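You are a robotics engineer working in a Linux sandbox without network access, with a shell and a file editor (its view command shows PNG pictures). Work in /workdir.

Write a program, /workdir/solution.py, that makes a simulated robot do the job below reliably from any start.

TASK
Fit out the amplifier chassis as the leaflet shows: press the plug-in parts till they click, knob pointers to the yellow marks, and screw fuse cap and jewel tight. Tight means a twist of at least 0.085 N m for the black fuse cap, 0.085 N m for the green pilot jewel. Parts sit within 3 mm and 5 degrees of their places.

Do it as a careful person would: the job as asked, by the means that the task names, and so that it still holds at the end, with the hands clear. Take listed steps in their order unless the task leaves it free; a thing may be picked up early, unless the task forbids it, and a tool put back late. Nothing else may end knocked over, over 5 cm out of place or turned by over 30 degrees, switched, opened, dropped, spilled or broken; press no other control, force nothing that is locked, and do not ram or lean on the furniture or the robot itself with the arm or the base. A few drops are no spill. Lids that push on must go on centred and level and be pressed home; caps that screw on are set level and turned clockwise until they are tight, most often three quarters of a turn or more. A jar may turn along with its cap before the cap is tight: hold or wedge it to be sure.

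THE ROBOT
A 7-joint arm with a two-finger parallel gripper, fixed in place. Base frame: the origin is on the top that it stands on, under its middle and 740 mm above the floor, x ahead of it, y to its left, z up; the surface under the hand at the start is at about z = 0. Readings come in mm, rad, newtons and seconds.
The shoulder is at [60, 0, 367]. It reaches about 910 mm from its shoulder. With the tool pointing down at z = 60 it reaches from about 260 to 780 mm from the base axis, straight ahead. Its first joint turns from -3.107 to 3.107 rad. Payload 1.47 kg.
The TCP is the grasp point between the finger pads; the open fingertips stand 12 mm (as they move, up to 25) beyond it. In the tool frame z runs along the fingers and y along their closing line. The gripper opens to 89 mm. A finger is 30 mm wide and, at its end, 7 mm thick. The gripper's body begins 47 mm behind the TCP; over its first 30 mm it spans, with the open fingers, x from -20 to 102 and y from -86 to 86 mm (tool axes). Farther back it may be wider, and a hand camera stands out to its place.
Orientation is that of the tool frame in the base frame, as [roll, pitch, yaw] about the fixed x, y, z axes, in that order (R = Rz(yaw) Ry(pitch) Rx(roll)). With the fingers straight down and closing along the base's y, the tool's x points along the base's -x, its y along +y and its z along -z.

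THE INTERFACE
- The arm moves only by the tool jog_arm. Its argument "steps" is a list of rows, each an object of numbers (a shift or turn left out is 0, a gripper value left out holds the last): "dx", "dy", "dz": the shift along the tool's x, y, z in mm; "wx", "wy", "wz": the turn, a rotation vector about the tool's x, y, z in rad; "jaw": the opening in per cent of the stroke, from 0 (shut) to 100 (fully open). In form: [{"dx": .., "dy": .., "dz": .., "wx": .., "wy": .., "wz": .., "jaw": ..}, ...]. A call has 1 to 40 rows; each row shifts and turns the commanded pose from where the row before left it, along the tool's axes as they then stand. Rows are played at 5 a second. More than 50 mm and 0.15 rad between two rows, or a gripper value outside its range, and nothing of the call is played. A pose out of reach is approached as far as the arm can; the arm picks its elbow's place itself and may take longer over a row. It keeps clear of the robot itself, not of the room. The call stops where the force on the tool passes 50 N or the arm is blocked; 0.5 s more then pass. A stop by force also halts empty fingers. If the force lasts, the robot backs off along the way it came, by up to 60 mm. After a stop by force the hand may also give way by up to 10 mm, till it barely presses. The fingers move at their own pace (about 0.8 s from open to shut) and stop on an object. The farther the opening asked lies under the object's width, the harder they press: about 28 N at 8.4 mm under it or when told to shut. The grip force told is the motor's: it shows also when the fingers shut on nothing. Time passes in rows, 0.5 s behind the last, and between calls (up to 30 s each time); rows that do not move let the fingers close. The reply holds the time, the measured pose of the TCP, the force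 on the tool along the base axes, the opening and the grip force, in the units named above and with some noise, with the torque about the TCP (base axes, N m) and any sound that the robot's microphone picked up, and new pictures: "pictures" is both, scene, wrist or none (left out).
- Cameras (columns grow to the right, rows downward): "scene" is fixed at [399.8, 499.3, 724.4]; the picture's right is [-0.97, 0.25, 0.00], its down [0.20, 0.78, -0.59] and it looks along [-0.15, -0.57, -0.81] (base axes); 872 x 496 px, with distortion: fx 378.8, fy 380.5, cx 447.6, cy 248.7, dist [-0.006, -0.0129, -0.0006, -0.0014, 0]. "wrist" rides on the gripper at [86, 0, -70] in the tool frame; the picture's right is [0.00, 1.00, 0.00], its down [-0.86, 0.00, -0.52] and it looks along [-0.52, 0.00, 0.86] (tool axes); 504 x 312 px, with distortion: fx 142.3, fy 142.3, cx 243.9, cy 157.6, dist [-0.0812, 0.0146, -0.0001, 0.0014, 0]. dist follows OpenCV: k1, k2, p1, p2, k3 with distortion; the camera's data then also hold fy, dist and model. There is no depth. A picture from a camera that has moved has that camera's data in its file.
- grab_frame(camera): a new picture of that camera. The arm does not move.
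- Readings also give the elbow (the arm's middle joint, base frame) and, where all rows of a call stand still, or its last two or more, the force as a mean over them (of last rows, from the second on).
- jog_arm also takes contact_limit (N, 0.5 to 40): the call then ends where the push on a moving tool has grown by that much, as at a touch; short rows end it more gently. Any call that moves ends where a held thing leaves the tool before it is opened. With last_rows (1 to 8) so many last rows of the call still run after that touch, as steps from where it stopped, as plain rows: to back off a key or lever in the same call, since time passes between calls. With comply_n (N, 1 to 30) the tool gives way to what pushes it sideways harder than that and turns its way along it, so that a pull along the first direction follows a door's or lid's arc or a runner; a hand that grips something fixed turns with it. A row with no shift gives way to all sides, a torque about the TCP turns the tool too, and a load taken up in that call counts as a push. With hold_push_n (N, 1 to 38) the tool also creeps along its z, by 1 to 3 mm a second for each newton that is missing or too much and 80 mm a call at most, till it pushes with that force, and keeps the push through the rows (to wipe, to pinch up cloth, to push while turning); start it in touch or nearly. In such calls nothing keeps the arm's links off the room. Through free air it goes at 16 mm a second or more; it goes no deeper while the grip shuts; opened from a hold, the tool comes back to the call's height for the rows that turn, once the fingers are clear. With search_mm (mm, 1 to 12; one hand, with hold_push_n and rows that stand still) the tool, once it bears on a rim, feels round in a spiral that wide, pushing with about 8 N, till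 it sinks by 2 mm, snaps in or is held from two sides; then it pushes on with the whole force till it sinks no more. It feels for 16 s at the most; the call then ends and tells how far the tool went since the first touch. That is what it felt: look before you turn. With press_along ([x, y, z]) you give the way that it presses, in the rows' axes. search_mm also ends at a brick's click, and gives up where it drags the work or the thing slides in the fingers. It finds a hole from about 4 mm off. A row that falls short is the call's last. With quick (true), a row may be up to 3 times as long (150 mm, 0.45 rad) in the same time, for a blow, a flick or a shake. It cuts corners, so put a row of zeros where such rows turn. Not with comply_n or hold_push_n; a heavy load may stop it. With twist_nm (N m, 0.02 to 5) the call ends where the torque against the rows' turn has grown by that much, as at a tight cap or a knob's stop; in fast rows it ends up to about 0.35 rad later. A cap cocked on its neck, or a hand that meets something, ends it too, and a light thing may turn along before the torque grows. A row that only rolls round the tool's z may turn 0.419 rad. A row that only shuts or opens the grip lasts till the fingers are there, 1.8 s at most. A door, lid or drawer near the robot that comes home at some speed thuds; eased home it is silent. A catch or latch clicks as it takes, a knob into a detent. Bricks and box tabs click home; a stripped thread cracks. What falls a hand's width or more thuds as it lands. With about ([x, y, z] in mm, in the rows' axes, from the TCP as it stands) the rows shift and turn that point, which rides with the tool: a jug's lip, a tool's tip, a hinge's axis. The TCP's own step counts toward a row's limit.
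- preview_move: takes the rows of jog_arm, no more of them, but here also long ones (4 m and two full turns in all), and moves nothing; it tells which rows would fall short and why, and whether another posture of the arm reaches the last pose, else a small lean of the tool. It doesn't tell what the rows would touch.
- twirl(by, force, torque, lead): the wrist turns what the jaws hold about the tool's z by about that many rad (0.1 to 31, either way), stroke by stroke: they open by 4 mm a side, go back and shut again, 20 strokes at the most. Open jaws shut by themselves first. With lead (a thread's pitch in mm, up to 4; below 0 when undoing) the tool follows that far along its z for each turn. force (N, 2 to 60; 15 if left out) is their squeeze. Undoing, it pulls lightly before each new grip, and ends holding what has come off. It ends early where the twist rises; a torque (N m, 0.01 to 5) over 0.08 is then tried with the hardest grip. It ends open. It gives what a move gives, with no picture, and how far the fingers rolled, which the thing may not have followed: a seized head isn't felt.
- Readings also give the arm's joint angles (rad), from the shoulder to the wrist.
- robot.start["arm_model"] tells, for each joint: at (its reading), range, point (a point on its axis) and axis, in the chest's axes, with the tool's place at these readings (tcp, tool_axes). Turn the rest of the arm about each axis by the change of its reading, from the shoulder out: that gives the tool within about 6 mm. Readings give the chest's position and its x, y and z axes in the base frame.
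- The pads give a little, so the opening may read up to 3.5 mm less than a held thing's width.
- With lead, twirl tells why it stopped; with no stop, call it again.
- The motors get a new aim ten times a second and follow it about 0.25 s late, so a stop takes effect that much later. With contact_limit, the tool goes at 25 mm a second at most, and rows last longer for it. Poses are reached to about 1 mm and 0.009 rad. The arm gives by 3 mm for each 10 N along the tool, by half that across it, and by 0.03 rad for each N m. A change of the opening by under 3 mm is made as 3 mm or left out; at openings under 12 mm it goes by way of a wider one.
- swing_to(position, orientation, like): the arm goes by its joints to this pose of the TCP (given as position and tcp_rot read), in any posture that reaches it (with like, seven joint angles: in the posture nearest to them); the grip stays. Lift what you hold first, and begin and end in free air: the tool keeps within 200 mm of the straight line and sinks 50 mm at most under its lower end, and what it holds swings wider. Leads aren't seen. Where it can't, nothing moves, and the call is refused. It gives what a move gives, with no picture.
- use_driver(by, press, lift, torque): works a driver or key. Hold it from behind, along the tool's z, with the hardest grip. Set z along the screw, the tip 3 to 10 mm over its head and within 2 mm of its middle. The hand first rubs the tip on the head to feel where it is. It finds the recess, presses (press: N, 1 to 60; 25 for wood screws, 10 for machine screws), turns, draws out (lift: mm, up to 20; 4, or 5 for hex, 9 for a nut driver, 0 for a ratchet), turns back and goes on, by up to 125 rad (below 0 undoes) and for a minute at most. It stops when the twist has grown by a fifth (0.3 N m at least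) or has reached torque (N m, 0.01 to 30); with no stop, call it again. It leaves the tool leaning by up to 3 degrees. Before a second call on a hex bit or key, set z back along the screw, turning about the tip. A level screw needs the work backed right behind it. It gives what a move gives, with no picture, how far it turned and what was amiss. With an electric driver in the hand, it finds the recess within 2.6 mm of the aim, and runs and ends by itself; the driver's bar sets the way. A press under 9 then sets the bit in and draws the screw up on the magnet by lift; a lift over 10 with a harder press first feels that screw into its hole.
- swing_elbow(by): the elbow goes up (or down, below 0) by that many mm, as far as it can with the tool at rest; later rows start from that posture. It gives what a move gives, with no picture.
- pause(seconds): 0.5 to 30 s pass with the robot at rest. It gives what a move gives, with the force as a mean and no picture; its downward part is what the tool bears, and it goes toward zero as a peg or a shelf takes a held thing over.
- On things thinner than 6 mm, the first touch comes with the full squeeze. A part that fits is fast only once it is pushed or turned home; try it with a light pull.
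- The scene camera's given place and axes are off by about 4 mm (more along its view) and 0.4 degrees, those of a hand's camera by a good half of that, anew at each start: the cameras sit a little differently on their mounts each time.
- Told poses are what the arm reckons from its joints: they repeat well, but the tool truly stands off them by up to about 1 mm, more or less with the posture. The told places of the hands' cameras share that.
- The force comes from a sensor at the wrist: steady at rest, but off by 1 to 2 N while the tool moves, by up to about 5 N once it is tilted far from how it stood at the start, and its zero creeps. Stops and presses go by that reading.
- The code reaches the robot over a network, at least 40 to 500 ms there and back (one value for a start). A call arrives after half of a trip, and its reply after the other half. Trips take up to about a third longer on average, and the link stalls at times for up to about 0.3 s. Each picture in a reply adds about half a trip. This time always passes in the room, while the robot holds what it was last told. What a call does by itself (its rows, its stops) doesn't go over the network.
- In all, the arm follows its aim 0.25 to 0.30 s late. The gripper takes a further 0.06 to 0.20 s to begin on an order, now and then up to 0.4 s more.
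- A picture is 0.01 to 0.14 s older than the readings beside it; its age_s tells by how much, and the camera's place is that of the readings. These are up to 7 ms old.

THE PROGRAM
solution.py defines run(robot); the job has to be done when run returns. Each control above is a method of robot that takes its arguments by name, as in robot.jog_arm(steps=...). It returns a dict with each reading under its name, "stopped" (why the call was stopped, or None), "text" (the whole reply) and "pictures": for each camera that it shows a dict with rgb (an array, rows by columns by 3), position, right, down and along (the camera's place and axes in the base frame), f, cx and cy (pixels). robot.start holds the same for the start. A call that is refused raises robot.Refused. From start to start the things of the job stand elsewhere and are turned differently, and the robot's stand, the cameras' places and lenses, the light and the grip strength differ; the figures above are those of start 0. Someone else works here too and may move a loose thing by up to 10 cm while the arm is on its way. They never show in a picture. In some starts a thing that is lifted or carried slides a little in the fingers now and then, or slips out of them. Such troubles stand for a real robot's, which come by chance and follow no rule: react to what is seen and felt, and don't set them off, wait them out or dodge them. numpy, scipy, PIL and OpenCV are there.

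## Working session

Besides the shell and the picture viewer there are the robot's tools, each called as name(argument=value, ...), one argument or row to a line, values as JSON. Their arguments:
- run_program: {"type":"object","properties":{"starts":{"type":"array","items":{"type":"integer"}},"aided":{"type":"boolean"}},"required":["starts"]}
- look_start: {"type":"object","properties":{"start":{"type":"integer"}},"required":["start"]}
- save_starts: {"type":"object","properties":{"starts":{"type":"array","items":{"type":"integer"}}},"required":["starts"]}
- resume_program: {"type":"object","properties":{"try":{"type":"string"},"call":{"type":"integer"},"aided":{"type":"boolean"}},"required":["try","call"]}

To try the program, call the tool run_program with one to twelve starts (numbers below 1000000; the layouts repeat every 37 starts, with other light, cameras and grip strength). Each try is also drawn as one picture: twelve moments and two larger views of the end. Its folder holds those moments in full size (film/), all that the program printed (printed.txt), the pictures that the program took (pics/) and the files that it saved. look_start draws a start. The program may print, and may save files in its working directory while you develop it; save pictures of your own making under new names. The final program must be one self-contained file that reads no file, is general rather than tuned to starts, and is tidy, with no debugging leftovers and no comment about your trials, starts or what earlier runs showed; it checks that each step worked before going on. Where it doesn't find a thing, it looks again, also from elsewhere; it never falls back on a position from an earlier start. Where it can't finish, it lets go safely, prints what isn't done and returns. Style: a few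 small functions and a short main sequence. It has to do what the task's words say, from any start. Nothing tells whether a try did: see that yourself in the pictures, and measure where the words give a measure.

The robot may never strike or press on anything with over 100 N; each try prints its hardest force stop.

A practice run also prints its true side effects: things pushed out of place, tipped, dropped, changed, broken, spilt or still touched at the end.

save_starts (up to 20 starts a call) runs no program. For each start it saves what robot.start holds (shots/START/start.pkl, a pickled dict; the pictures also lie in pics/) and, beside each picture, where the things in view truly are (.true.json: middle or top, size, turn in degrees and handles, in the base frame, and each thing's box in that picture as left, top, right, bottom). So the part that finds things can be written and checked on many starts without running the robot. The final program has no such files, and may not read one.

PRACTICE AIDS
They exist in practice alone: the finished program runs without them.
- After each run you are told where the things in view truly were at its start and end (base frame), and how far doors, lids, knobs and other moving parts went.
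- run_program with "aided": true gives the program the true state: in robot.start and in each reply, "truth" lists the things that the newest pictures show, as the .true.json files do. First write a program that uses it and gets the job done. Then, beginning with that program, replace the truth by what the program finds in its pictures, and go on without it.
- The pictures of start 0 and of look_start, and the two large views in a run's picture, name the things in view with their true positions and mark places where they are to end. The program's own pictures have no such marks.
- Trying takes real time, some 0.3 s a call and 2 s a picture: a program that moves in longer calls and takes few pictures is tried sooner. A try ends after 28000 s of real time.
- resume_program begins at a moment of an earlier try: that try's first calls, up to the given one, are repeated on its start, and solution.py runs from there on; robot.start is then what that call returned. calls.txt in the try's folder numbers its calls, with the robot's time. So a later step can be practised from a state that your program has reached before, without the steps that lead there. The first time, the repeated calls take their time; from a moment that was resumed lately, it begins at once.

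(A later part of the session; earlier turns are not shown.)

```bash
cd /workdir; cat src/f_bench.py src/g_sight.py; cut -c1-150 src/z_weights.py | head; wc src/*
```

```text
# ---------------------------------------------------------------- the bench round the chassis

BLOCK_TOP, BLOCK_HALF = 18.0, vec(85, 125)
HOLES = [[(PREAMP_VALVE, x, 28, 7.5) for x in (-57, 0, 57)],
         [(OUTPUT_VALVE, -57, 92, 11), (OUTPUT_VALVE, 0, 92, 11), (RECTIFIER_VALVE, 57, 92, 11),
          (LINK_PLUG, -57, -33, 7.5), (CARTRIDGE, -57, -93, 4), (BULB, 0, -93, 5.3)]]


class Heap:
    """A crumpled cloth, given by a mask of its footprint over a grid of 4 mm from corner."""

    def __init__(self, mask, place, corner):
        self.place, self.corner = place, corner
        self.map = 4 * (cv2.distanceTransform(1 - mask, cv2.DIST_L2, 5) - cv2.distanceTransform(mask, cv2.DIST_L2, 5))
        cells = place.put(np.c_[12 * np.argwhere(mask[::3, ::3])[:, ::-1] + corner, np.full(mask[::3, ::3].sum(), 18)])
        self.balls = np.c_[cells, np.full(len(cells), 9)]
        self.centre, self.half = cells.mean(0), np.ptp(cells, axis=0) * 0.7 + 80 * UP

    def distance(self, points):
        cells = np.clip((self.place.take(points)[..., :2] - self.corner) / 4, 0, vec(*self.map.shape[::-1]) - 1)
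        return np.maximum(sample(self.map, cells) + np.maximum(points[..., 2] - 30, 0) / 2, points[..., 2] - 105)


def fit_border(image, axes, corner, start, half, edges):
    """The place of a rectangle that is lighter than its surroundings in a map with 2 mm cells from corner.
    edges are the outward directions of the sides that count."""
    t = np.linspace(-0.97, 0.97, 40)[:, None]
    rim = np.concatenate([(edge + t * vec(-edge[1], edge[0])) * half for edge in vec(*edges)])
    outward = np.repeat(vec(*edges), len(t), 0)

    def contrast(poses, reach):
        R = turn(2, poses[..., 2])[..., :2, :2]
        values = [sample(image, (poses[..., None, :2] + (rim + k * outward) @ np.swapaxes(R, -1, -2) - corner) / 2)
                  for k in np.linspace(-reach, reach, 6)]
        return np.tanh(sum(values[:3]) - sum(values[3:])).mean(-1)

    poses = vec(*start, 0) + grid([-20, 20], [-60, -20, 20, 60], [0])
    for reach in (25, 8, 3):
        poses, scores = climb(lambda x: contrast(x, reach), poses, vec(0.6, 0.6, 0.003) * reach)
    x, y, yaw = poses[scores.argmax()]
    return Place(*axes.at(x, y, 0)[:2], axes.pose[2] + yaw), scores.max()


def leaflet_solids(front):
    """The tent-shaped leaflet whose front edge lies along the x of this place."""
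    lean = turn(0, np.radians(-29))
    return [Box(front.put(lean @ vec(0, 6, 152)), (218, 8, 155), front.R @ lean), front.box((0, 150, 55), (218, 88, 55))]


class Bench:
    """What stands on the table besides the parts: the chassis, two blocks, the leaflet and cloths."""

    def __init__(self, views, chassis):
        self.chassis, corner = chassis, vec(-680, -300)
        points = chassis.put(sheet(np.arange(corner[0], 680, 2), np.arange(corner[1], 460, 2), BLOCK_TOP))
        faces = overhead(views, BLOCK_FACE, points)
        blocks = [fit_border(faces, chassis, corner, (x, 20), BLOCK_HALF, [(1, 0), (-1, 0), (0, 1), (0, -1)])
                  for x in (-310, 310)]
        front = fit_border(overhead(views, PRINT, points), chassis, corner, (0, 220), vec(210, 8), [(1, 0), (-1, 0), (0, -1)])
        self.blocks, self.scores = [block[0] for block in blocks], [blocks[0][1], blocks[1][1], front[1]]
        self.front = Place(*front[0].at(0, -17, 0)[:2], front[0].pose[2])
        self.leaflet = leaflet_solids(self.front)
        self.body = [chassis.box((0, 0, DECK / 2), (190, 100, DECK / 2)), chassis.box((-151, 65, 74), (28, 29, 24)),
                     chassis.box((148, 65, 77), (35, 31, 25))]
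        points = points[::2, ::2]
        apart = clearance(np.dstack([points, 0 * points[..., 0]])[..., None, :], self.leaflet + self.body + STAND) > 5
        mask = cv2.morphologyEx(np.uint8(apart & (overhead(views, CLOTH, points) > 0.3)), cv2.MORPH_OPEN, disc(2))
        count, labels, stats, _ = cv2.connectedComponentsWithStats(mask)
        self.cloths = [Heap(cv2.morphologyEx(cv2.dilate(np.uint8(labels == i), disc(2)), cv2.MORPH_CLOSE, disc(8)), chassis, corner)
                       for i in range(1, count) if stats[i, 4] > 400]
        self.slabs = [block.box((0, 0, BLOCK_TOP / 2), (*BLOCK_HALF, BLOCK_TOP / 2)) for block in self.blocks]
        self.holes = [(kind, block.at(x, y, BLOCK_TOP), radius)
                      for block, holes in zip(self.blocks, HOLES) for kind, x, y, radius in holes]
        self.sockets = [Cylinder(chassis.at(x, y, DECK), UP, height, radius) for places, height, radius in (
            (PREAMPS + [LINK], 8, 13), (OUTPUTS + [RECTIFIER], 13, 18), (CLAMPS, 14, 19), (SHAFTS, 17, 5),
            ([PILOT], 11, 11), ([FUSE], 18, 9)) for x, y in places]
        self.solids = self.body + self.slabs + self.leaflet + self.cloths
        self.ground = np.zeros((1000, 1000), np.float32)
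        for solid in self.slabs + self.body + self.sockets:
            rim = solid.hull() - 1.5 * np.sign((solid.hull() - solid.centre) @ chassis.R) @ chassis.R.T
            corners = cv2.convexHull(np.int32(8 * (rim[:, :2] + 1000)))
            cv2.fillConvexPoly(self.ground, corners, solid.hull()[:, 2].max(), cv2.LINE_8, 4)

    def level(self, points):
        """The height of what lies under the points: table, block or chassis."""
        return sample(self.ground, (points[..., :2] + 1000) / 2)

    def headroom(self, view):
        """For each pixel, 255 less the height under which the bench's fittings or the hand hide things."""
        image = np.full_like(view.clear, 255)
        for solid in sorted(self.slabs + self.body + self.sockets, key=lambda solid: solid.hull()[:, 2].max()):
            hull = solid.hull()
            image[view.outline(hull[hull[:, 2] > hull[:, 2].max() - 0.1])] = 255 - hull[:, 2].max()
        return image * view.clear

    def free_spots(self, near, solids):
        """Places on the table with room for a part and the hand, the best first."""
        spots = self.chassis.put(grid(np.arange(-500, 501, 20), np.arange(-190, 171, 20), [0]))
        room = clearance(np.c_[spots + 10 * UP, np.zeros(len(spots))][:, None], solids + STAND, 90)
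        merit = room - 0.04 * norm(spots - near) - 0.2 * np.abs(norm(spots - SHOULDER * (1, 1, 0)) - 480)
        return spots[room > 52][thinned(spots[room > 52], merit[room > 52], 50, 8)]

# ---------------------------------------------------------------- finding parts


def axis_of(poses):
    """The axes of poses (x, y, tilt, azimuth)."""
    return heading(poses[..., 3]) * np.sin(poses[..., 2:3]) + UP * np.cos(poses[..., 2:3])


LEAN_GAIN, VOTE = 0.04, 0.1


def thinned(points, scores, apart, most):
    """Indices of the best points that keep apart from each other."""
    kept, left = [], np.argsort(-scores)
    while len(left) and len(kept) < most:
        kept.append(left[0])
        left = left[norm(points[left] - points[left[0]]) > apart]
    return np.array(kept, int)


class Search:
    """A search for parts in some views. What is known to be there is struck out of them."""

    def __init__(self, views, bench, known=()):
        self.views, self.bench, self.rooms = views, bench, [bench.headroom(view) for view in views]
        self.struck = {kind: [room.copy() for room in self.rooms] for kind in KINDS}
        for part in known:
            self.strike(part)

    def strike(self, part):
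        for view, room in zip(self.views, self.struck[part.kind]):
            room[view.outline(part.hull(), 1)] = 0

    def says(self, points):
        """How much each view has a say about each point."""
        around = points[:, None] + vec((9, 9, 9), (-9, -9, 9), (9, -9, 0), (-9, 9, 0))
        weights = np.array([(view.pick(room, around) + around[..., 2] > 255).mean(1)
                            * (200 / np.maximum(norm(points - view.p), 170)) ** 2.5
                            for view, room in zip(self.views, self.rooms)])
        weights *= weights > 0.15 * weights.max(0)
        return weights / (weights.sum(0) + 0.1)

    def hint(self, kind, points, weights):
        """How far the views agree that this kind is at the points."""
        return sum(weight * (view.pick(view.evidence[kind], points) / 128 - 1) * (view.pick(room, points) > 0)
                   for view, room, weight in zip(self.views, self.struck[kind], weights))

    def support(self, kind, middles, axes, weights, count):
        """The area over which the views agree with parts in these poses (sets, poses, 3), less that over which
        they disagree; and the area that the parts show. Both are in units of the part's size."""
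        local, normals = kind.surface(count)
        total, area = np.zeros((2,) + middles.shape[:-1])
        for view, room, weight in zip(self.views, self.struck[kind], weights):
            near = weight > 0
            if near.any():
                R, offsets = np.float32(frame(axes[near], view.p - middles[near])), np.float32(view.p - middles[near])
                points = np.float32(middles[near])[..., None, :] + local @ np.swapaxes(R, -1, -2)
                pixels = view.project(points)
                sight = offsets[..., None, :] @ R - local
                facing = np.maximum(dot(sight, normals), 0) / norm(sight) ** 3 * dot(offsets, offsets).mean(-1)[:, None, None]
                shown = facing * np.clip(points[..., 2] + sample(room, pixels) - 254, 0, 1)
                values = sample(view.evidence[kind], pixels) / np.float32(128) - 1
                total[near] += weight[near, None] * dot(shown, values)
                area[near] += weight[near, None] * (facing + shown).sum(-1) / 2
        return vec(total, area) / (2 * kind.radius * kind.length)

    def rested(self, kind, poses):
        """Middles and axes of parts in these poses (x, y, tilt, azimuth) that rest on their lowest points."""
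        axes, places = axis_of(poses), poses[..., :3] * (1, 1, 0)
        skin = np.float32(kind.skin) @ np.float32(np.swapaxes(frame(axes, np.cross(UP, heading(poses[..., 3]))), -1, -2))
        lowest = skin[..., 2].min(-1, keepdims=True)
        ground = self.bench.level(np.float32(places)[..., None, :] + skin) * (skin[..., 2] < lowest + 1.5)
        return places + UP * (ground.max(-1, keepdims=True) - lowest), axes

    def rate(self, part):
        part.score, area = self.support(part.kind, part.middle[None, None], part.axis[None, None],
                                        self.says(part.middle[None]), 300)[:, 0, 0]
        part.sureness, part.area, part.vote = part.score / (area + 0.1), area, self.vote(part)
        part.score += VOTE * part.vote * area
        return part

    def vote(self, part):
        """How strongly the looks of a part's ends say that its axis points to its top rather than its foot."""
        steps, total, weights = np.linspace(-0.92, 0.92, 24) * (part.kind.radius + 5), 0, 0.5
        for side in (-1, 1):
            end = part.middle + side * (part.kind.length / 2 - 3) * part.axis
            for view, room in zip(self.views, self.rooms):
                axes = frame(view.p - end, side * part.axis)
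                facing, points = axes[:, 2] @ part.axis * side, end + sheet(steps, steps, 0) @ axes.T
                shown = (view.pick(room, points) + points[..., 2] > 255)[6:-6, 6:-6].mean()
                if facing > -0.25 and shown > 0.6 and norm(view.p - end) < 300:
                    patch = cv2.remap(view.rgb, np.float32(view.project(points)), None, cv2.INTER_CUBIC)
                    weight = (0.4 + max(facing, 0)) * min(180 / norm(view.p - end), 1) ** 2
                    total += weight * side * network(patch, **END_NET)[..., KINDS.index(part.kind)].mean()
                    weights += weight
        return total / weights

    def settle(self, kind, poses):
        """The parts near these poses that suit the views best: resting so, or leaning if that is clearly better."""
        def leaning(rows):
            axes = unit(rows[..., 3:])
            hover = rows[..., 2:3] - kind.drop(axes)[..., None] - (0, BLOCK_TOP, DECK)
            return self.support(kind, rows[..., :3], axes, weights, 120)[0] - 0.015 * np.abs(hover).min(-1)

        weights = self.says(self.rested(kind, poses)[0])
        poses, score = climb(lambda x: self.support(kind, *self.rested(kind, x), weights, 120)[0], poses, vec(4, 4, 0, 0.2), 8, 16)
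        resting = np.hstack(self.rested(kind, poses))
        free, gain = climb(leaning, resting, vec(4, 4, 4, 0.25, 0.25, 0.25), 12, 20)
        tilted = np.abs(np.arccos(unit(free[:, 3:])[:, 2]) - poses[:, 2]) > 0.2
        return [self.rate(Part(kind, row[:3], unit(row[3:])))
                for row in np.where((tilted & (gain > score + LEAN_GAIN))[:, None], free, resting)]

    def in_hole(self, kind, centre):
        middle = centre + UP * (kind.length / 2 - kind.sunk)
        weights = self.says(middle[None] + UP * kind.sunk)
        found = climb(lambda x: self.support(kind, x, 0 * x + UP, weights, 300)[0], middle[None], vec(1.2, 1.2, 0), 6, 12)[0][0]
        return self.rate(Part(kind, found if norm(found - middle) < 4 else middle))

    def candidates(self, kind, spots, most):
        """The likeliest parts of a kind at the spots, which lie on the ground."""
        holes = [self.in_hole(kind, centre) for holder, centre, _ in self.bench.holes
                 if holder is kind and norm(spots - centre).min() < 8]
        weights = self.says(spots + UP * kind.radius)
        hint = np.max([self.hint(kind, spots + UP * z, weights) for z in (kind.radius, kind.length / 2)], 0)
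        best = thinned(spots[hint > -0.3], hint[hint > -0.3], kind.radius / 2, 12 * most)
        if not len(best):
            return holes
        spots, weights = spots[hint > -0.3][best], weights[:, hint > -0.3][:, best]
        ways = vec((0, 0), (np.pi, 0), *((kind.tilt, azimuth) for azimuth in np.arange(16) * np.pi / 8))
        poses = np.dstack(np.broadcast_arrays(*spots[:, :2].T[..., None], *ways.T))
        score, poses = self.support(kind, *self.rested(kind, poses), weights, 40)[0].ravel(), poses.reshape(-1, 4)
        poses = poses[thinned(np.c_[poses[:, :2], kind.length / 3 * axis_of(poses)], score, kind.length / 3, most)]
        flipped = np.c_[poses[:, :2], np.where(poses[:, 2] == kind.tilt, kind.tilt, np.pi - poses[:, 2]), poses[:, 3] + np.pi]
        return holes + [part for part in self.settle(kind, np.r_[poses, flipped])
                        if not any(part.axis[2] > 0.9 and norm((part.middle - hole.middle)[:2]) < 6 for hole in holes)]

    def find(self, kind, count, area):
        """Up to count parts of a kind over the level points of area, best first."""
        options, found = self.candidates(kind, area + UP * self.bench.level(area)[:, None], 3 + 3 * count), []
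        while options and len(found) < count:
            found.append(max(options, key=lambda part: part.score))
            self.strike(found[-1])
            options = [self.rate(part) for part in options
                       if len(found) < count and clearance(np.r_[part.middle, 0][None], found[-1].solids()) > 2]
        return found


# ---------------------------------------------------------------- the networks

# What a pixel shows: the room, the deck, a block, the leaflet, a cloth, or one of KINDS.
CLASS_NET = dict(channels=32, layers="bdbbdbbdbbubbubub", outputs=16, weights="""
{Wp48S^xk9=GL@E0stWa761SMbT8$j;6d*+vH$>dKojq+0ac2{*imQ>?RQFYzyEe;L2m|*+FS7>yHi3yb;=2$fF$cmKBB&an<;N^8BfLGA@|iq5DquN!_cd3
?!+{3C2~v2R%O969kupSnESf(J2hLUfRNz!pYeL8Ijv~k?#M>z2X{VAZ?^J+Sh(yVl=aF73X-(n6r7e22xxE89qQJxx}BuTq(r+U>Z(H~o^40t1P;uLeR?KP
=o%^dn{o@xLQ_cd<8l~?K3K8ZXFiw016g-@q9jyA&uRg55>`I{n^??cvGYl0Y%Jo*#>B@))n*UuZLM8~YbI>9@|YuKeb@L#LY<dIdY^Z*;Y{lQU#OVw1<6bG
Nm62(I2!}U?|Pvh=joNK&`fVBzBYF@hkEVE;w*8Z5<w@n!ZuO3bVV;yY8u$Nr}63-y+QLw4j+~Nj>Py>Z>9o}Hk_Hph&JU=`68M_Re0GyKMvc+<MXf>C9bc$
   156    618   5090 src/a_geom.py
   243   1712  12772 src/b_arm.py
   112    683   5787 src/c_view.py
    83    645   4604 src/d_chassis.py
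    70    523   4073 src/e_parts.py
   102    791   6327 src/f_bench.py
   146   1068   8739 src/g_sight.py
   221   1829  12542 src/h_plan.py
   171   1134   9688 src/i_shop.py
   323   1604  14324 src/j_job.py
   194    242  22412 src/z_weights.py
  1821  10849 106358 total
```

```bash
cd /workdir; sed -n 48,78p src/i_shop.py; cat paint.py; cat net.py; cat ed.py tr.sh calls.py moved.py; ls runs | tail -20; du -sh runs data; df -h . | tail -1; free -m
```

```text
            for q, cost in sorted(ways, key=lambda way: way[1])[:2]:
                if q is not None and arm.swing(q, solids):
                    return self.snap()
        return None

    def look_down(self, camera, target, solids, facing=None):
        """A view from this place or, failing that, from one beside it."""
        offsets = grid([0, -70, 70, -140, 140], [0, -70, 70, -140, 140], [0])
        return self.look([(camera + offset, target) for offset in sorted(offsets, key=norm)[:21]], solids, facing)

    def chassis_guesses(self):
        """Yields rough places of the chassis, the known one first, each with the views that gave it."""
        if self.bench:
            yield self.bench.chassis, []
        high = [self.first]
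        for x, y in (330, 80), (330, -200), (250, 330), (450, 50):
            high += filter(None, [self.look_down(vec(x, y, 430), vec(x + 5, y, 0), [AIRSPACE])])
            if chassis := rough_chassis(high):
                yield chassis, high[1:]

    def find_chassis(self):
        """The chassis' place, the views that gave it and what to keep clear of.
        The views also tell how the camera sits on its mount."""
        for chassis, views in self.chassis_guesses():
            solids = [AIRSPACE, chassis.box((0, 330, 140), (260, 160, 140)),
                      chassis.box((0, 0, 0), (190, 100, 155 if self.fitted else 130))]
            views += filter(None, [self.look_down(chassis.at(x, 0, 260 if self.fitted else 235), chassis.at(0.9 * x, 0, DECK),
                                                  solids, chassis.R @ heading(np.radians(facing)))
                                   for x, facing in ((-110, 90), (-70, -90), (40, 0), (90, 90))])
            chassis, marks = fit_chassis(views, chassis, (9, 4, 2.5), calibrate=not self.bench)
            if marks > (8 if self.bench else 15):
from dev import *
KINDS=list(dict.fromkeys(ALL))
# label ids: 0 other 1 deck 2 block top 3 leaflet 4 cloth; parts 5+3*k+(0 lower,1 upper,2 unsure); 255 ignore
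def rays_of(v):
    uv=np.stack(np.meshgrid(np.arange(v.size[0]),np.arange(v.size[1])),-1).reshape(-1,1,2).astype(np.float64)
    K=np.array([[v.f[0],0,v.middle[0]],[0,v.f[1],v.middle[1]],[0,0,1]])
    xy=cv2.undistortPointsIter(uv,K,v.dist,None,None,(3,50,1e-6))[:,0]
    return unit(np.c_[xy,np.ones(len(xy))]).reshape(int(v.size[1]),-1,3).astype(np.float32)
def hit_box(b,o,d):
    o=np.float32((o-b.centre)@b.R); d=d@np.float32(b.R); inv=1/np.where(np.abs(d)<1e-7,1e-7,d); h=np.float32(b.half)
    t1,t2=(-h-o)*inv,(h-o)*inv; lo=np.minimum(t1,t2); near=np.maximum(np.maximum(lo[...,0],lo[...,1]),lo[...,2]); hi=np.maximum(t1,t2); far=np.minimum(np.minimum(hi[...,0],hi[...,1]),hi[...,2])
    return np.where((near<far)&(near>0),near,np.inf),lo[...,2]==near
def hit_rev(corners,foot,axis,o,d):
    o=o-foot; oz=o@axis; dz=d@axis; oo=o@o-oz*oz; od=d@o-oz*dz; dd=1-dz*dz; best=np.full(len(d),np.inf)
    for (h0,r0),(h1,r1) in zip(corners,corners[1:]):
        with np.errstate(all='ignore'):
            if h1==h0:
                t=(h0-oz)/dz; r2=oo+2*od*t+dd*t*t; ok=(r2<=max(r0,r1)**2)&(t>0); best=np.where(ok,np.minimum(best,t),best)
            else:
                k=(r1-r0)/(h1-h0); c0=r0+k*(oz-h0); c1=k*dz; A=dd-c1*c1; B=od-c0*c1; C=oo-c0*c0; D=np.sqrt(B*B-A*C)
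                for t in ((-B-D)/A,(-B+D)/A):
                    h=oz+t*dz; ok=(h>=h0)&(h<=h1)&(t>0); best=np.where(ok,np.minimum(best,t),best)
    with np.errstate(all='ignore'): return best,oz+best*dz
def paint(v,rays,ch,blocks,front,P,wood,held=()):
    d=rays@np.float32(v.R.T); o=v.p; L=np.zeros(d.shape[:2],np.uint8)
    with np.errstate(all='ignore'): Z=np.where(d[...,2]<0,-o[2]/d[...,2],np.inf)
    ground=ch.take(o+d*np.minimum(Z,5000)[...,None]); lean=turn(0,np.radians(-29))
    boxes=[(ch.box((0,0,26),(190,100,26)),1,0),(ch.box((-151,65,74),(28,29,24)),0,0),(ch.box((148,65,77),(35,31,25)),0,0),(STAND[0],0,0)]+[(b.box((0,0,9),(85,125,9)),2,0) for b in blocks]
    boxes+=[(Box(front.put(lean@vec(0,.5,152)),(210,.5,152),front.R@lean),3,3)]
    for b,top,side in boxes:
        t,istop=hit_box(b,o,d); m=t<Z; Z=np.where(m,t,Z); L[m]=np.where(istop[m],top,side)
    solid=Z<-o[2]/np.minimum(d[...,2],-1e-6)-.5
    def each(corners,foot,axis,hull):
        m=v.outline(hull,3)
        if not m.any(): return
        t,h=hit_rev(corners,foot,axis,o,d[m].astype(float)); idx=np.flatnonzero(m); ok=t<Z.flat[idx]; Z.flat[idx[ok]]=t[ok]; return idx[ok],h[ok]
    for c in STAND[1:]+[Cylinder(vec(60,0,290),UP,150,90)]:
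        r,l=c.half[0],2*c.half[1]; x=each([(0,0),(0,r),(l,r),(l,0)],c.centre-UP*l/2,UP,c.hull())
        if x: L.flat[x[0]]=0; solid.flat[x[0]]=True
    for places,height,radius in ((PREAMPS+[LINK],8,13),(OUTPUTS+[RECTIFIER],13,17.5),(CLAMPS,14,18.5),([PILOT],11,10),([FUSE],18,7.5)):
        for xy in places:
            c=Cylinder(ch.at(*xy,DECK),UP,height,radius); x=each([(0,0),(0,radius),(height,radius),(height,0)],ch.at(*xy,DECK),UP,c.hull())
            if x: L.flat[x[0]]=1; solid.flat[x[0]]=True
    for p in P:
        x=each(p.kind.corners,p.at(0),p.axis,p.hull())
        if x: L.flat[x[0]]=5+3*KINDS.index(p.kind)+(2 if p.true=='unsure' else np.where(x[1]<.2*p.kind.length,0,np.where(x[1]>.8*p.kind.length,1,2)))
    tone=cv2.GaussianBlur(tones(v.rgb)-wood,(0,0),.8).astype(np.float32); fr=front.take(ch.put(ground))
    lf=np.uint8(L==3); L[(cv2.dilate(lf,disc(3))>0)&(cv2.erode(lf,disc(2))==0)&(L<5)&(L!=1)]=255
    back=v.outline(front.put(vec(*[(x,y,z) for x in(-212,212) for y,z in((0,0),(148,268),(300,0))])),2)&(L!=3)&~solid&(L==0); L[back]=255
    for sign,test in ((1,tone[...,1]<-.35),(-1,tone[...,0]>.17)):
        zone=hit_box(front.box((sign*365,85,45),(145,140,45)),o,d)[0]<Z+1
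        m=np.uint8(zone&test&(L==0)&~solid&(v.clear>0)); m=cv2.morphologyEx(cv2.morphologyEx(m,cv2.MORPH_OPEN,disc(1)),cv2.MORPH_CLOSE,disc(3))
        n,lab,st,_=cv2.connectedComponentsWithStats(m)
        L[(cv2.dilate(m,disc(2))>0)&(L==0)]=255
        if n>1:
            c=v.project(front.at(sign*330,70,20)); big=[i for i in range(1,n) if st[i,4]>200 and (lab==i)[v.outline(front.box((sign*335,75,15),(25,25,15)).hull())].any()]
            for i in big:
                hull=np.zeros_like(m); cv2.fillConvexPoly(hull,cv2.convexHull(np.argwhere(lab==i)[:,::-1].astype(np.int32)),1)
                L[(hull>0)&(L==0)&~solid&((np.abs(tone[...,0])>.07)|(tone[...,2]<-.4))]=255; L[(lab==i)&(L==255)]=4
    L[(L>=5)&(L<255)&(Z>520)]=255
    L[v.clear==0]=255
    return L
def wood_of(V,ch):
    X=ch.put(grid(np.r_[np.arange(-620,-420,10),np.arange(420,620,10)],np.arange(-220,160,10),[0]))
    return np.median(np.concatenate([tones(v.pick(v.rgb,X)[v.pick(v.clear,X)>0].astype(np.float32)) for v in V[2:] if v.p[2]>215]),0)
COL=np.random.default_rng(3).integers(40,255,(256,3)); COL[0]=0; COL[255]=(60,60,60)
def overlay(v,L): return np.uint8(v.rgb[...,::-1]*.55+COL[L]*.45)
if __name__=='__main__':
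    for s in (STARTS[int(sys.argv[1])::2] if len(sys.argv)==2 else map(int,sys.argv[2:])):
        V,ch,T=data(s); P,d=labs(s); rays=rays_of(V[0]); wood=wood_of(V,ch)
        Ls=[paint(v,rays,ch,[Place(*x) for x in d['blocks']],Place(*d['front']),P,wood) for v in V]
        np.save(f'data/{s}_xy.npy',np.array([np.dstack([v.rgb,L]) for v,L in zip(V,Ls)]))
        if len(sys.argv)>2: tile([overlay(V[i],Ls[i]) for i in (0,1,7,14,17,20,26,30,36)],'v/a.png',3)
import numpy as np,cv2,sys,time,pickle,glob
cv2.setNumThreads(1)
f4=np.float32
NK=11; NC=5+NK
TONES=f4([[-0.6, 0.8, 0], [-0.2, -1.4, 1], [0.8, 0.6, 0]])
def features(rgb):
    t=np.log((rgb+f4(8))/128)@(TONES*f4([2,6,1.5])); return t+f4([1.2,0,0])
def patches(t):
    t=np.pad(t,((1,1),(1,1),(0,0)),'edge'); H,W=t.shape[0]//2-1,t.shape[1]//2-1
    return np.ascontiguousarray(np.lib.stride_tricks.sliding_window_view(t,(4,4),(0,1))[::2,::2].reshape(H,W,48).transpose(2,0,1))
def dw(x,k):
    y=np.empty_like(x)
    for c in range(len(x)): cv2.filter2D(x[c],-1,k[c],dst=y[c],borderType=cv2.BORDER_CONSTANT)
    return y
def dw_grad(x,g):
    C,H,W=x.shape; xf=x.reshape(C,-1); gf=g.reshape(C,-1); out=np.empty((C,9),f4); n=H*W; m=W+1
    gm=gf[:,None,m:n-m]
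    for i,(a,b) in enumerate([(a,b) for a in(-1,0,1) for b in(-1,0,1)]):
        o=a*W+b; out[:,i]=np.matmul(gm,xf[:,m+o:n-m+o,None])[:,0,0]
    return out.reshape(C,3,3)
def rs(x,size,interp):
    y=np.empty((len(x),size[1],size[0]),f4)
    for c in range(len(x)): cv2.resize(x[c],size,dst=y[c],interpolation=interp)
    return y
UPK=f4([.25,.75,.75,.25])
def up_T(g):
    return np.stack([cv2.sepFilter2D(c,-1,UPK,UPK,anchor=(1,1),borderType=cv2.BORDER_REPLICATE)[::2,::2] for c in g])
def pw(W,x): return (W@x.reshape(len(x),-1)).reshape(len(W),*x.shape[1:])
def init(C,plan,rng):
    P={'s':rng.normal(size=(C,48))*.1,'sb':np.zeros(C),'h':rng.normal(size=(NC+1,C))*.05,'hb':np.zeros(NC+1)}
    P['hb'][0]=2
    for i,op in enumerate(plan):
        if op=='b':
            k=rng.normal(size=(C,3,3))*.25; k[:,1,1]+=.5
            P[f'k{i}']=k; P[f'w{i}']=rng.normal(size=(C,C))*.6/np.sqrt(C); P[f'b{i}']=np.zeros(C)
    return {k:v.astype(f4) for k,v in P.items()}
# block: x += dw(relu(W x + b))
def forward(P,plan,rgb,keep=None):
    p=patches(features(rgb)); x=pw(P['s'],p)+P['sb'][:,None,None]; stack=[]
    if keep is not None: keep.append(p)
    for i,op in enumerate(plan):
        if op=='b':
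            a=pw(P[f'w{i}'],x); a+=P[f'b{i}'][:,None,None]; np.maximum(a,0,out=a)
            if keep is not None: keep.append((x,a))
            y=dw(a,P[f'k{i}']); y+=x; x=y
        elif op=='d': stack.append(x); x=rs(x,(x.shape[2]//2,x.shape[1]//2),cv2.INTER_AREA)
        else: s=stack.pop(); x=rs(x,s.shape[:0:-1],cv2.INTER_LINEAR); x+=s; x*=f4(.5)
    if keep is not None: keep.append(x)
    return pw(P['h'],x)+P['hb'][:,None,None]
def fl(x): return x.reshape(len(x),-1)
def backward(P,plan,keep,g):
    G={}; x=keep.pop(); G['h']=fl(g)@fl(x).T; G['hb']=fl(g).sum(1); g=pw(P['h'].T,g); stack=[]
    for i in range(len(plan)-1,-1,-1):
        op=plan[i]
        if op=='b':
            x,a=keep.pop(); G[f'k{i}']=dw_grad(a,g); ga=dw(g,np.ascontiguousarray(P[f'k{i}'][:,::-1,::-1])); ga*=a>0
            G[f'w{i}']=fl(ga)@fl(x).T; G[f'b{i}']=fl(ga)@np.ones(ga[0].size,f4); y=pw(P[f'w{i}'].T,ga); y+=g; g=y
        elif op=='u': g*=f4(.5); stack.append(g); g=up_T(g)
        else: s=stack.pop(); g=rs(g*f4(.25),s.shape[:0:-1],cv2.INTER_NEAREST); g+=s
    G['s']=fl(g)@fl(keep.pop()).T; G['sb']=fl(g).sum(1); return G
CLS=np.full(256,NC); CLS[:5]=np.arange(5); CLS[5:5+3*NK]=5+np.arange(3*NK)//3
UPN=np.zeros(256,f4); UPN[5:5+3*NK]=np.tile([-1,1,0],NK)
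WT=np.r_[f4([1,.7,.7,.5,.7]),f4([2,2,1.5,2.5,2,2,6,3,5,3,2]),0].astype(f4)
UW=np.zeros(NC+1,f4)
class Data:
    def __init__(s,files):
        s.X=[np.load(f,mmap_mode='r') for f in files]; s.spots=[[] for _ in range(NK+1)]; rng=np.random.default_rng(0)
        for a,X in enumerate(s.X):
            for b in range(len(X)):
                L=CLS[X[b,::2,::2,3]]
                for k in range(NK+1):
                    idx=np.flatnonzero(L==5+k) if k<NK else np.flatnonzero(L<NC)
                    n=int(np.sqrt(len(idx))/3+.5) if k<NK else 12
                    if len(idx): s.spots[k]+=[(a,b,2*(i%252),2*(i//252)) for i in rng.choice(idx,n)]
        s.spots=[np.array(x,np.int16) for x in s.spots]; s.p=f4([1.2,1,1,2.5,2.5,.5,.7,1.5,.7,.5,1.2,2.5]); s.p/=s.p.sum()
    def batch(s,rng,n=4,size=80):
        I=np.empty((n*size,n*size,3),f4); L=np.empty((n*size,n*size),np.uint8)
        for j,k in enumerate(rng.choice(NK+1,n*n,p=s.p)):
            a,b,x,y=s.spots[k][rng.integers(len(s.spots[k]))].tolist(); X=s.X[a][b]
            t=rng.uniform(0,6.283); z=np.exp(rng.normal()*.13); A=z*np.array([[np.cos(t),-np.sin(t)],[np.sin(t),np.cos(t)]])*[rng.choice([-1,1]),1]
            if rng.random()<.4: A=np.round(A/z/1.414+1e-6) if abs(np.abs(np.round(A/z/1.414+1e-6)).sum()-2)<.1 else A
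            o=np.round(np.array([x,y])+rng.normal(size=2)*9-A@[size/2,size/2]); M=np.c_[A,o]
            im=cv2.warpAffine(X,M,(size,size),flags=cv2.INTER_CUBIC|cv2.WARP_INVERSE_MAP,borderMode=cv2.BORDER_REPLICATE)[...,:3].astype(f4)
            lab=cv2.warpAffine(X,M,(size,size),flags=cv2.INTER_NEAREST|cv2.WARP_INVERSE_MAP,borderValue=(0,0,0,255))[...,3]
            if rng.random()<.2: im=cv2.GaussianBlur(im,(0,0),rng.uniform(.4,.9))
            im=(im/128)**f4(np.exp(rng.normal()*.04))*f4(128*np.exp(rng.normal()*.1+rng.normal()*f4([.03,0,-.03])+rng.normal(size=3)*.008))
            if rng.random()<.4: im+=rng.standard_normal(im.shape,f4)*f4(rng.uniform(0,3.5))
            r,c=j//n*size,j%n*size; I[r:r+size,c:c+size]=im; L[r:r+size,c:c+size]=lab
            L[r:r+2,c:c+size]=L[r+size-2:r+size,c:c+size]=L[r:r+size,c:c+2]=L[r:r+size,c+size-2:c+size]=255
        return np.clip(I,0,255),L
def loss(z,L):
    H,W=z.shape[1:]; n=H*W; T=np.zeros((NC+1,n),f4); col=np.arange(n); uw=np.zeros(n,f4); ut=np.zeros(n,f4)
    for a in(0,1):
        for b in(0,1):
            l=L[a::2,b::2].ravel(); c=CLS[l]; T[c,col]+=f4(.25); u=UPN[l]; w=UW[c]*np.abs(u)*f4(.25); uw+=w; ut+=w*u
    w=(WT@T)*(T[NC]==0); T=T[:NC]; zz=fl(z); e=zz[:NC]-zz[:NC].max(0); p=np.exp(e); sp=p.sum(0); p/=sp
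    l1=float(((np.log(sp)-np.einsum('ij,ij->j',T,e))*w).sum()); g=np.empty((NC+1,n),f4); np.subtract(p,T,out=g[:NC]); g[:NC]*=w
    th=np.tanh(zz[NC]); g[NC]=th*uw-ut; l2=float((uw*np.logaddexp(zz[NC],-zz[NC])-ut*zz[NC]).sum())
    g*=f4(1/n); return l1/n,l2/n,g.reshape(z.shape),p,T,w
SCALE=48
def quant(P): return {k:(np.clip(np.round(v*SCALE),-127,127)/SCALE).astype(f4) for k,v in P.items()}
class Soap:
    def __init__(s,P): s.S={}; s.it=0; s.groups=[('s','sb'),('h','hb')]+[(k,'b'+k[1:] if k[0]=='w' else None) for k in P if k[0] in'wk']
    def step(s,P,G,rate,decay=.01):
        s.it+=1; it=s.it; gn=np.sqrt(sum(float((x*x).sum()) for x in G.values())); s.avg=gn if it==1 else .98*s.avg+.02*min(gn,2*s.avg); clip=min(1,1.5*s.avg/gn)
        for k,bk in s.groups:
            g=G[k].reshape(len(G[k]),-1)*f4(clip)
            if bk: g=np.c_[g,G[bk]*f4(clip)]
            st=s.S.setdefault(k,dict(m=0*g,v=0*g,L=0,R=0,QL=np.eye(len(g),dtype=f4),QR=np.eye(g.shape[1],dtype=f4)))
            st['L']=.98*st['L']+.02*g@g.T; st['R']=.98*st['R']+.02*g.T@g; st['m']=.93*st['m']+.07*g
            if it==1: st['QL']=np.linalg.eigh(st['L'])[1]; st['QR']=np.linalg.eigh(st['R'])[1]
            elif it%10==0:
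                for side,ax in(('L',0),('R',1)):
                    Q0=st['Q'+side]; o=np.argsort(-np.einsum('ij,ik,kj->j',Q0,st[side],Q0)); st['v']=np.take(st['v'],o,ax); st['Q'+side]=np.linalg.qr((st[side]+1e-12*np.eye(len(Q0),dtype=f4))@Q0[:,o])[0]
            QL,QR=st['QL'],st['QR']; st['v']=.99*st['v']+.01*(QL.T@g@QR)**2
            u=(QL@((QL.T@st['m']@QR/(1-.93**it))/(np.sqrt(st['v']/(1-.99**it))+1e-8))@QR.T*rate*(it>1)).astype(f4)
            if bk: P[bk]-=u[:,-1]; u=u[:,:-1]
            P[k]-=u.reshape(P[k].shape)+f4(decay*rate)*P[k]
        for k in P: np.clip(P[k],-127/SCALE,127/SCALE,out=P[k])
if __name__=='__main__':
    name,C,plan,steps,lr=sys.argv[1],int(sys.argv[2]),sys.argv[3],int(sys.argv[4]),float(sys.argv[5]); opt=dict(a.split('=') for a in sys.argv[6:])
    files=sorted(glob.glob('data/*_xy.npy')); hold=[f for f in files if f.split('/')[1].split('_')[0] in opt.get('hold','46,53,59,64').split(',')]
    D=Data([f for f in files if f not in hold]); rng=np.random.default_rng(int(opt.get('seed',0)))
    val=[]
    if hold: DV=Data(hold); r2=np.random.default_rng(5); val=[(lambda I,L:(I.astype(np.uint8),L))(*DV.batch(r2)) for _ in range(40)]
    P=pickle.load(open(opt['from'],'rb'))[0] if 'from' in opt else init(C,plan,rng); print(sum(v.size for v in P.values()),'weights',flush=True)
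    soap=Soap(P); t0=time.time(); acc=np.zeros(2); every=max(steps//10,50)
    for it in range(1,steps+1):
        Q=quant(P) if it>steps*.9 else P
        I,L=D.batch(rng); keep=[]; z=forward(Q,plan,I,keep); l1,l2,g,*_=loss(z,L); G=backward(Q,plan,keep,g); acc+=(l1,l2)
        soap.step(P,G,lr*min(it/300,1)*(.01+.99*min(1,(1-it/steps)/.7)))
        if it%every==0:
            vl=np.zeros(2); inter=np.zeros(NC); uni=np.zeros(NC)+1e-9
            for I,L in val:
                a,b,_,p,T,w=loss(forward(Q,plan,I),L); vl+=(a,b); ok=w>0; h=(p.argmax(0)==np.arange(NC)[:,None])&ok; t=(T.argmax(0)==np.arange(NC)[:,None])&ok; inter+=(h&t).sum(1); uni+=(h|t).sum(1)
            print(it,round(time.time()-t0),(acc/every).round(3),(vl/max(len(val),1)).round(3),(100*inter/uni).round().astype(int),flush=True); acc[:]=0
            pickle.dump((Q if it==steps else P,plan),open(f'data/{name}.net','wb'))
def sub(f,a,b):
    f='src/'+f if not f.startswith(('src/','/')) and f[1]=='_' else f
    s=open(f).read(); assert s.count(a)==1,(f,a,s.count(a)); open(f,'w').write(s.replace(a,b))
def between(f,a,b,new):
    f='src/'+f if not f.startswith(('src/','/')) and f[1]=='_' else f
    s=open(f).read(); i=s.index(a); j=s.index(b,i) if b else len(s); open(f,'w').write(s[:i]+new+s[j:])
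#!/bin/bash
grep -v '^      <' $1 | python3 -c "
import sys,re
out=''
for l in sys.stdin:
    l=re.sub(r'\s+',' ',l.rstrip()); m=re.match(r'\[\d+\] ~ ?(.*)',l.replace('REFUSED swing_to','~R'))
    out+=' '+m[1] if m else '\n'+l[:${2:-200}]
print(out)"
from dev import *
L=spy(sys.argv[1]); a,b=int(sys.argv[2]),int(sys.argv[3])
for i,n,g,r in L:
    if a<=i<=b and n not in('touch','belief'):
        if 'position' not in r: print(i,n,r.get('refused','')[:30],np.round(g.get('position',0)),np.round(g.get('like',0),2)); continue
        p,R=pose(r); print(i,n[:5],len(g.get('steps',[])) or '',*[f'{k[:5]}={v}' for k,v in g.items() if k in('contact_limit','hold_push_n','search_mm','twist_nm')],p,f'tilt{np.degrees(np.arccos(-R[2,2])):.0f} yaw{np.degrees(np.arctan2(R[1,0],R[0,0])):.0f}','F',r['contact_force'],'op',r['opening'],(r.get('stopped') or '')[:60].replace('the force on the tool changed by as much as was asked','touch'),r.get('heard',''),*([np.round(r['joint angles'],2),np.round(g['like'],2) if np.abs(np.array(g['like'])-r['joint angles']).max()>.1 else ''] if n=='swing_to' else []))
from dev import *
for run in sys.argv[1:]:
    last=None; out=[]
    for i,n,g,r in spy(run):
        for t in r.get('truth',[]):
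            if 'chassis' in t['name']:
                c=np.r_[t['centre'][:2],t['yaw']]
                if last is not None and np.abs(c-last).max()>0.8: out.append(f'{j}-{i}:{c-last}')
                if last is None or np.abs(c-last).max()>0.8: last=c
                j=i
    print(run,*out)
025_start67
025_start68
025_start69
025_start70
025_start71
025_start73
026_start47
027_start6
028_start6
029_start6
030_start1
030_start10
030_start13
030_start18
030_start2
030_start24
030_start3
030_start4
030_start5
030_start7
2.2G	runs
2.1G	data
/dev/vda        252G  5.8G   76G   8% /
               total        used        free      shared  buff/cache   available
Mem:            3984         350        3306          13         561        3634
Swap:              0           0           0
```

```bash
cd /workdir; cat t9.py; for s in 3 5; do ./tr.sh runs/030_start$s/trace.txt 400 | tail -n +20 | head -40; done; ls runs/030_start3
```

```text
from dev import *
import re
rows=[]
for run in ['030_1','030_3','030_10','030_13','030_24']:
    L=spy(run); tr=open(f'runs/{run.replace("_","_start")}/trace.txt').read(); fits=[(int(a),b,eval(c)) for a,b,c in re.findall(r'\[(\d+)\] fit \[([a-z ]*) (\(.*\))\]',tr)]
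    seen={}; 
    for i,n,a,r in L:
        if n=='grab_frame' and r['why'][0]=='come_to_socket':
            _,name,xy=[f for f in fits if f[0]<=i][-1]; key=(name,r['why'][2])
            if key in seen: continue
            v=picview(r); c=Place(*r['belief'][2]).at(*xy,62); seen[key]=crop(v,c,26,.4,f'{run[4:]} {name[:8]}')
    rows.append(np.hstack([seen.get(k,np.zeros((130,130,3),np.uint8)) for k in [('link plug','insert'),('fuse','insert'),('fuse cap','insert'),('fuse cap','come_to_turn'),('pilot bulb','insert'),('jewel','insert'),('jewel','come_to_turn'),('knob','insert'),('knob','come_to_turn')]]))
cv2.imwrite('v/a.png',np.vstack(rows))
[318] put <fuse cap [ -32.6 -438.4 14. ] up s1.00 v0.0> (lean 75 w20.6 o33 s-2.5 h17 r2.0) [ -50.2 -428.2 26.9] tilt68 T-1.9
[331] examine <fuse cap [ -31.7 -437.7 14. ] up s0.59 v0.3>
[331] take <fuse cap [ -31.7 -437.7 14. ] up s0.59 v0.3> (lean -0 w20.6 o33 s0.0 h12 r1.4) [ -31.7 -437.7 37. ] tilt0 insert R R sh0.5 T6.6 search 3 [-0.1 -0.2 -0.1] screw sh0.3 stroke-2.00 tilt0 turn F5 turn F5 turn F3 turn F3 turn F5 turn F8 turn F7 turn F6 turn F5 turn F0 STOP tighten 7 8 9 9 10 10 10 11 12 13 T0.6
[420] fit [pilot bulb (85, -70)]
[425] examine <pilot bulb [ 48.3 -231.2 18. ] up s0.15 v2.0>
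[425] take <pilot bulb [ 48.3 -231.2 18. ] up s0.15 v2.0> (lean -0 w10.7 o23 s0.0 h16 r3.2) [ 48.3 -231.2 46.9] tilt0 insert sh1.1 T2.3 -0.2/7 press T2.4 2.0/7 1.7/15 snap 0.5/19
[454] fit [jewel (85, -70)]
[461] examine <jewel [ 6.5 -270.5 32.5] up s0.51 v1.6>
[461] take <jewel [ 6.5 -270.5 32.5] up s0.51 v1.6> (lean -0 w24.8 o37 s0.0 h10 r1.7) [ 6.5 -270.5 52.9] tilt0 insert sh1.1 T5.6 search 3 [ 0.1 -0.3 -0.4] T5.4 search 5 [-0.6 1.4 -0.3]
[480] !! insert the jewel doesn't enter its socket
[483] put <jewel [ 6.5 -270.5 32.5] up s0.51 v1.6> (lean -0 w24.8 o37 s0.0 h10 r1.7) [ 6.5 -270.5 52.9] tilt0 T1.6
[497] examine <jewel [ 6.5 -270.4 32.5] up s0.68 v1.5>
[497] take <jewel [ 6.5 -270.4 32.5] up s0.68 v1.5> (lean -0 w24.8 o37 s0.0 h10 r1.7) [ 6.5 -270.4 52.9] tilt0 insert sh2.0 T3.9 screw sh2.1 stroke-2.00 tilt0 turn F3 turn F3 turn F3 turn F3 turn F5 turn F4 turn F5 turn F6 turn F8 turn F1 STOP tighten 5 6 6 8 7 10 10 10 6 7 4 5 2 2 -6 -5 12 11 12 11 9 9 11 13 T0.9
[595] fit [knob (-45, -70)]
[602] examine <knob [531. 310. 9.5] up s0.59 v1.9>
[602] take <knob [531. 310. 9.5] up s0.59 v1.9> (lean -0 w22.5 o40 s0.0 h6 r1.1) [531. 310. 31.] tilt0 insert R R sh3.2 T13.6 search 3 [ -0.7 0.4 -11.2] align ptr43.9 sh2.9 stroke0.77 tilt0 turn F0 ptr5.9 sh2.7 stroke0.10 tilt0 turn F3 ptr-0.9 press T2.5 2.2/6 2.0/12 1.8/18 snap 0.9/22
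[670] fit [knob (10, -70)]
[678] examine <knob [398.7 241.4 9.5] up s0.57 v2.1>
[678] take <knob [398.7 241.4 9.5] up s0.57 v2.1> (lean -0 w22.5 o40 s0.0 h6 r1.1) [398.7 241.4 31. ] tilt0 insert R R sh1.8 T14.0 search 3 [ 0. -1.5 -12.2] align ptr53.7 sh2.0 stroke0.94 tilt0 turn F0 ptr-0.4 press T2.3 2.1/6 1.9/12 1.8/19 1.7/25 snap 0.7/29
[734] end 27 min, cpu 79 s, rss 231 MB
[291] take <fuse [197.1 -73.9 21. ] up s0.20 v0.5> (lean -0 w6.4 o18 s0.0 h24 r1.8) [197.1 -73.9 53.2] tilt0 insert sh0.0 T9.5 press T-4.5
[314] !! feel_top the fuse is not in its socket
[321] !! examine the fuse is not where it was seen
[369] survey [278.18, 182.306, 4.659] [0.88, 0.92, 0.44] 15
[369] !! fetch no fuse is to be seen
[369] fit [fuse cap (152, -70)]
[378] examine <fuse cap [ 278.4 -285.3 10.3] [0.92, -0.4, 0.0] s0.67 v2.9>
[378] take <fuse cap [ 278.4 -285.3 10.3] [0.92, -0.4, 0.0] s0.67 v2.9> (lean 47 w20.6 o33 s2.5 h14 r1.7) [ 294. -292.1 31.1] tilt43
[387] put <fuse cap [ 301.3 -319.7 14. ] up s1.00 v0.0> (lean 47 w20.6 o33 s2.5 h14 r1.7) [ 319.3 -309.3 31. ] tilt47 T-0.7
[400] examine <fuse cap [ 302.2 -321.3 14. ] up s0.69 v0.5>
[400] take <fuse cap [ 302.2 -321.3 14. ] up s0.69 v0.5> (lean -0 w20.6 o33 s0.0 h12 r1.4) [ 302.2 -321.3 37. ] tilt0 insert R R sh0.7 T8.9 search 3 [-1.5 0.9 -4.8] screw sh0.3 stroke-2.00 tilt0 turn F8 turn F12 turn F17 turn F20 turn F14 turn F14 turn F1 STOP tighten -2 2 2 2 3 3 -0 -1 -0 1 -0 1 1 1 -0 2 -0 2 1 2 2 -1 2 -1 2 -2 1 0 -1 2 -1 1 1 -2 -1 3 2 -0 2 0 turn F7 turn F11 turn F15 turn F17 turn F16 turn F15 turn F14 turn F2 STOP tighten 5 4 9 5 10 5 5 10 13 T0.2
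[552] fit [pilot bulb (85, -70)]
[557] examine <pilot bulb [ 196.8 -131.9 18. ] up s0.25 v2.2>
[557] take <pilot bulb [ 196.8 -131.9 18. ] up s0.25 v2.2> (lean -0 w10.7 o23 s0.0 h16 r3.2) [ 196.8 -131.9 46.9] tilt0 insert sh1.7 T11.1 search 3 [ 1.7 -2. 0.1] -0.3/11 press T2.1 1.8/8 1.6/19 1.5/23 snap 0.5/29
[589] fit [jewel (85, -70)]
[596] examine <jewel [ 196. -188.6 32.5] up s0.71 v2.0>
[596] take <jewel [ 196. -188.6 32.5] up s0.71 v2.0> (lean -0 w24.8 o37 s0.0 h10 r1.7) [ 196. -188.6 52.9] tilt0 insert sh1.7 T3.7 screw sh1.2 stroke-2.00 tilt0 turn F3 turn F5 turn F5 turn F6 turn F7 turn F9 turn F11 turn F15 turn F16 turn F19 turn F17 turn F19 turn F15 turn F10 turn F6
[678] !! screw the jewel doesn't take the thread
[693] !! examine the jewel is not where it was seen
[744] survey [277.076, 181.181, 4.656] [0.88, 0.93, 0.44] 14
[751] examine <jewel [198.9 106.7 71.1] [0.39, -0.53, 0.76] s0.15 v1.1>
[751] take <jewel [198.9 106.7 71.1] [0.39, -0.53, 0.76] s0.15 v1.1> (lean -40 w24.8 o37 s10.0 h17 r0.8) [204.6 98.9 91.5] tilt1
[756] !! take the jewel has moved
[756] fit [knob (-45, -70)]
[765] examine <knob [115.8 503.5 9.5] up s0.55 v2.2>
[765] take <knob [115.8 503.5 9.5] up s0.55 v2.2> (lean -0 w22.5 o40 s0.0 h6 r1.1) [115.8 503.5 31. ] tilt0 insert R R sh0.7 T14.5 search 3 [ 1.6 2. -12.8] align ptr10.0 sh0.5 stroke0.17 tilt0 turn F1 ptr1.3 press T2.1 1.9/6 1.7/12 1.4/21 snap 0.4/25
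[819] fit [knob (10, -70)]
[826] examine <knob [114.5 548.6 12.8] [0.38, 0.91, -0.16] s0.38 v1.4>
[826] take <knob [114.5 548.6 12.8] [0.38, 0.91, -0.16] s0.38 v1.4> (lean 90 w22.5 o40 s-5.0 h21 r2.3) [120. 562.1 30.7] tilt9
[836] put <knob [103.3 471.5 9.5] up s1.00 v0.0> (lean 90 w22.5 o40 s-5.0 h21 r2.3) [ 92. 465. 33.7] tilt64 T0.1
[850] examine <knob [104.5 471.1 9.5] up s0.56 v1.8>
[850] take <knob [104.5 471.1 9.5] up s0.56 v1.8> (lean -0 w22.5 o40 s0.0 h6 r1.1) [104.5 471.1 31. ] tilt0 insert R R sh0.2 T13.2 search 3 [0.7 0. 0.1] align ptr177.5 sh0.6 stroke3.10 tilt0 turn F7 ptr0.8 press
[896] !! LIMIT
[896] end 32 min, cpu 107 s, rss 238 MB
calls.txt
film
film.png
pics
printed.txt
solution.py
spy.pk
trace.txt
```

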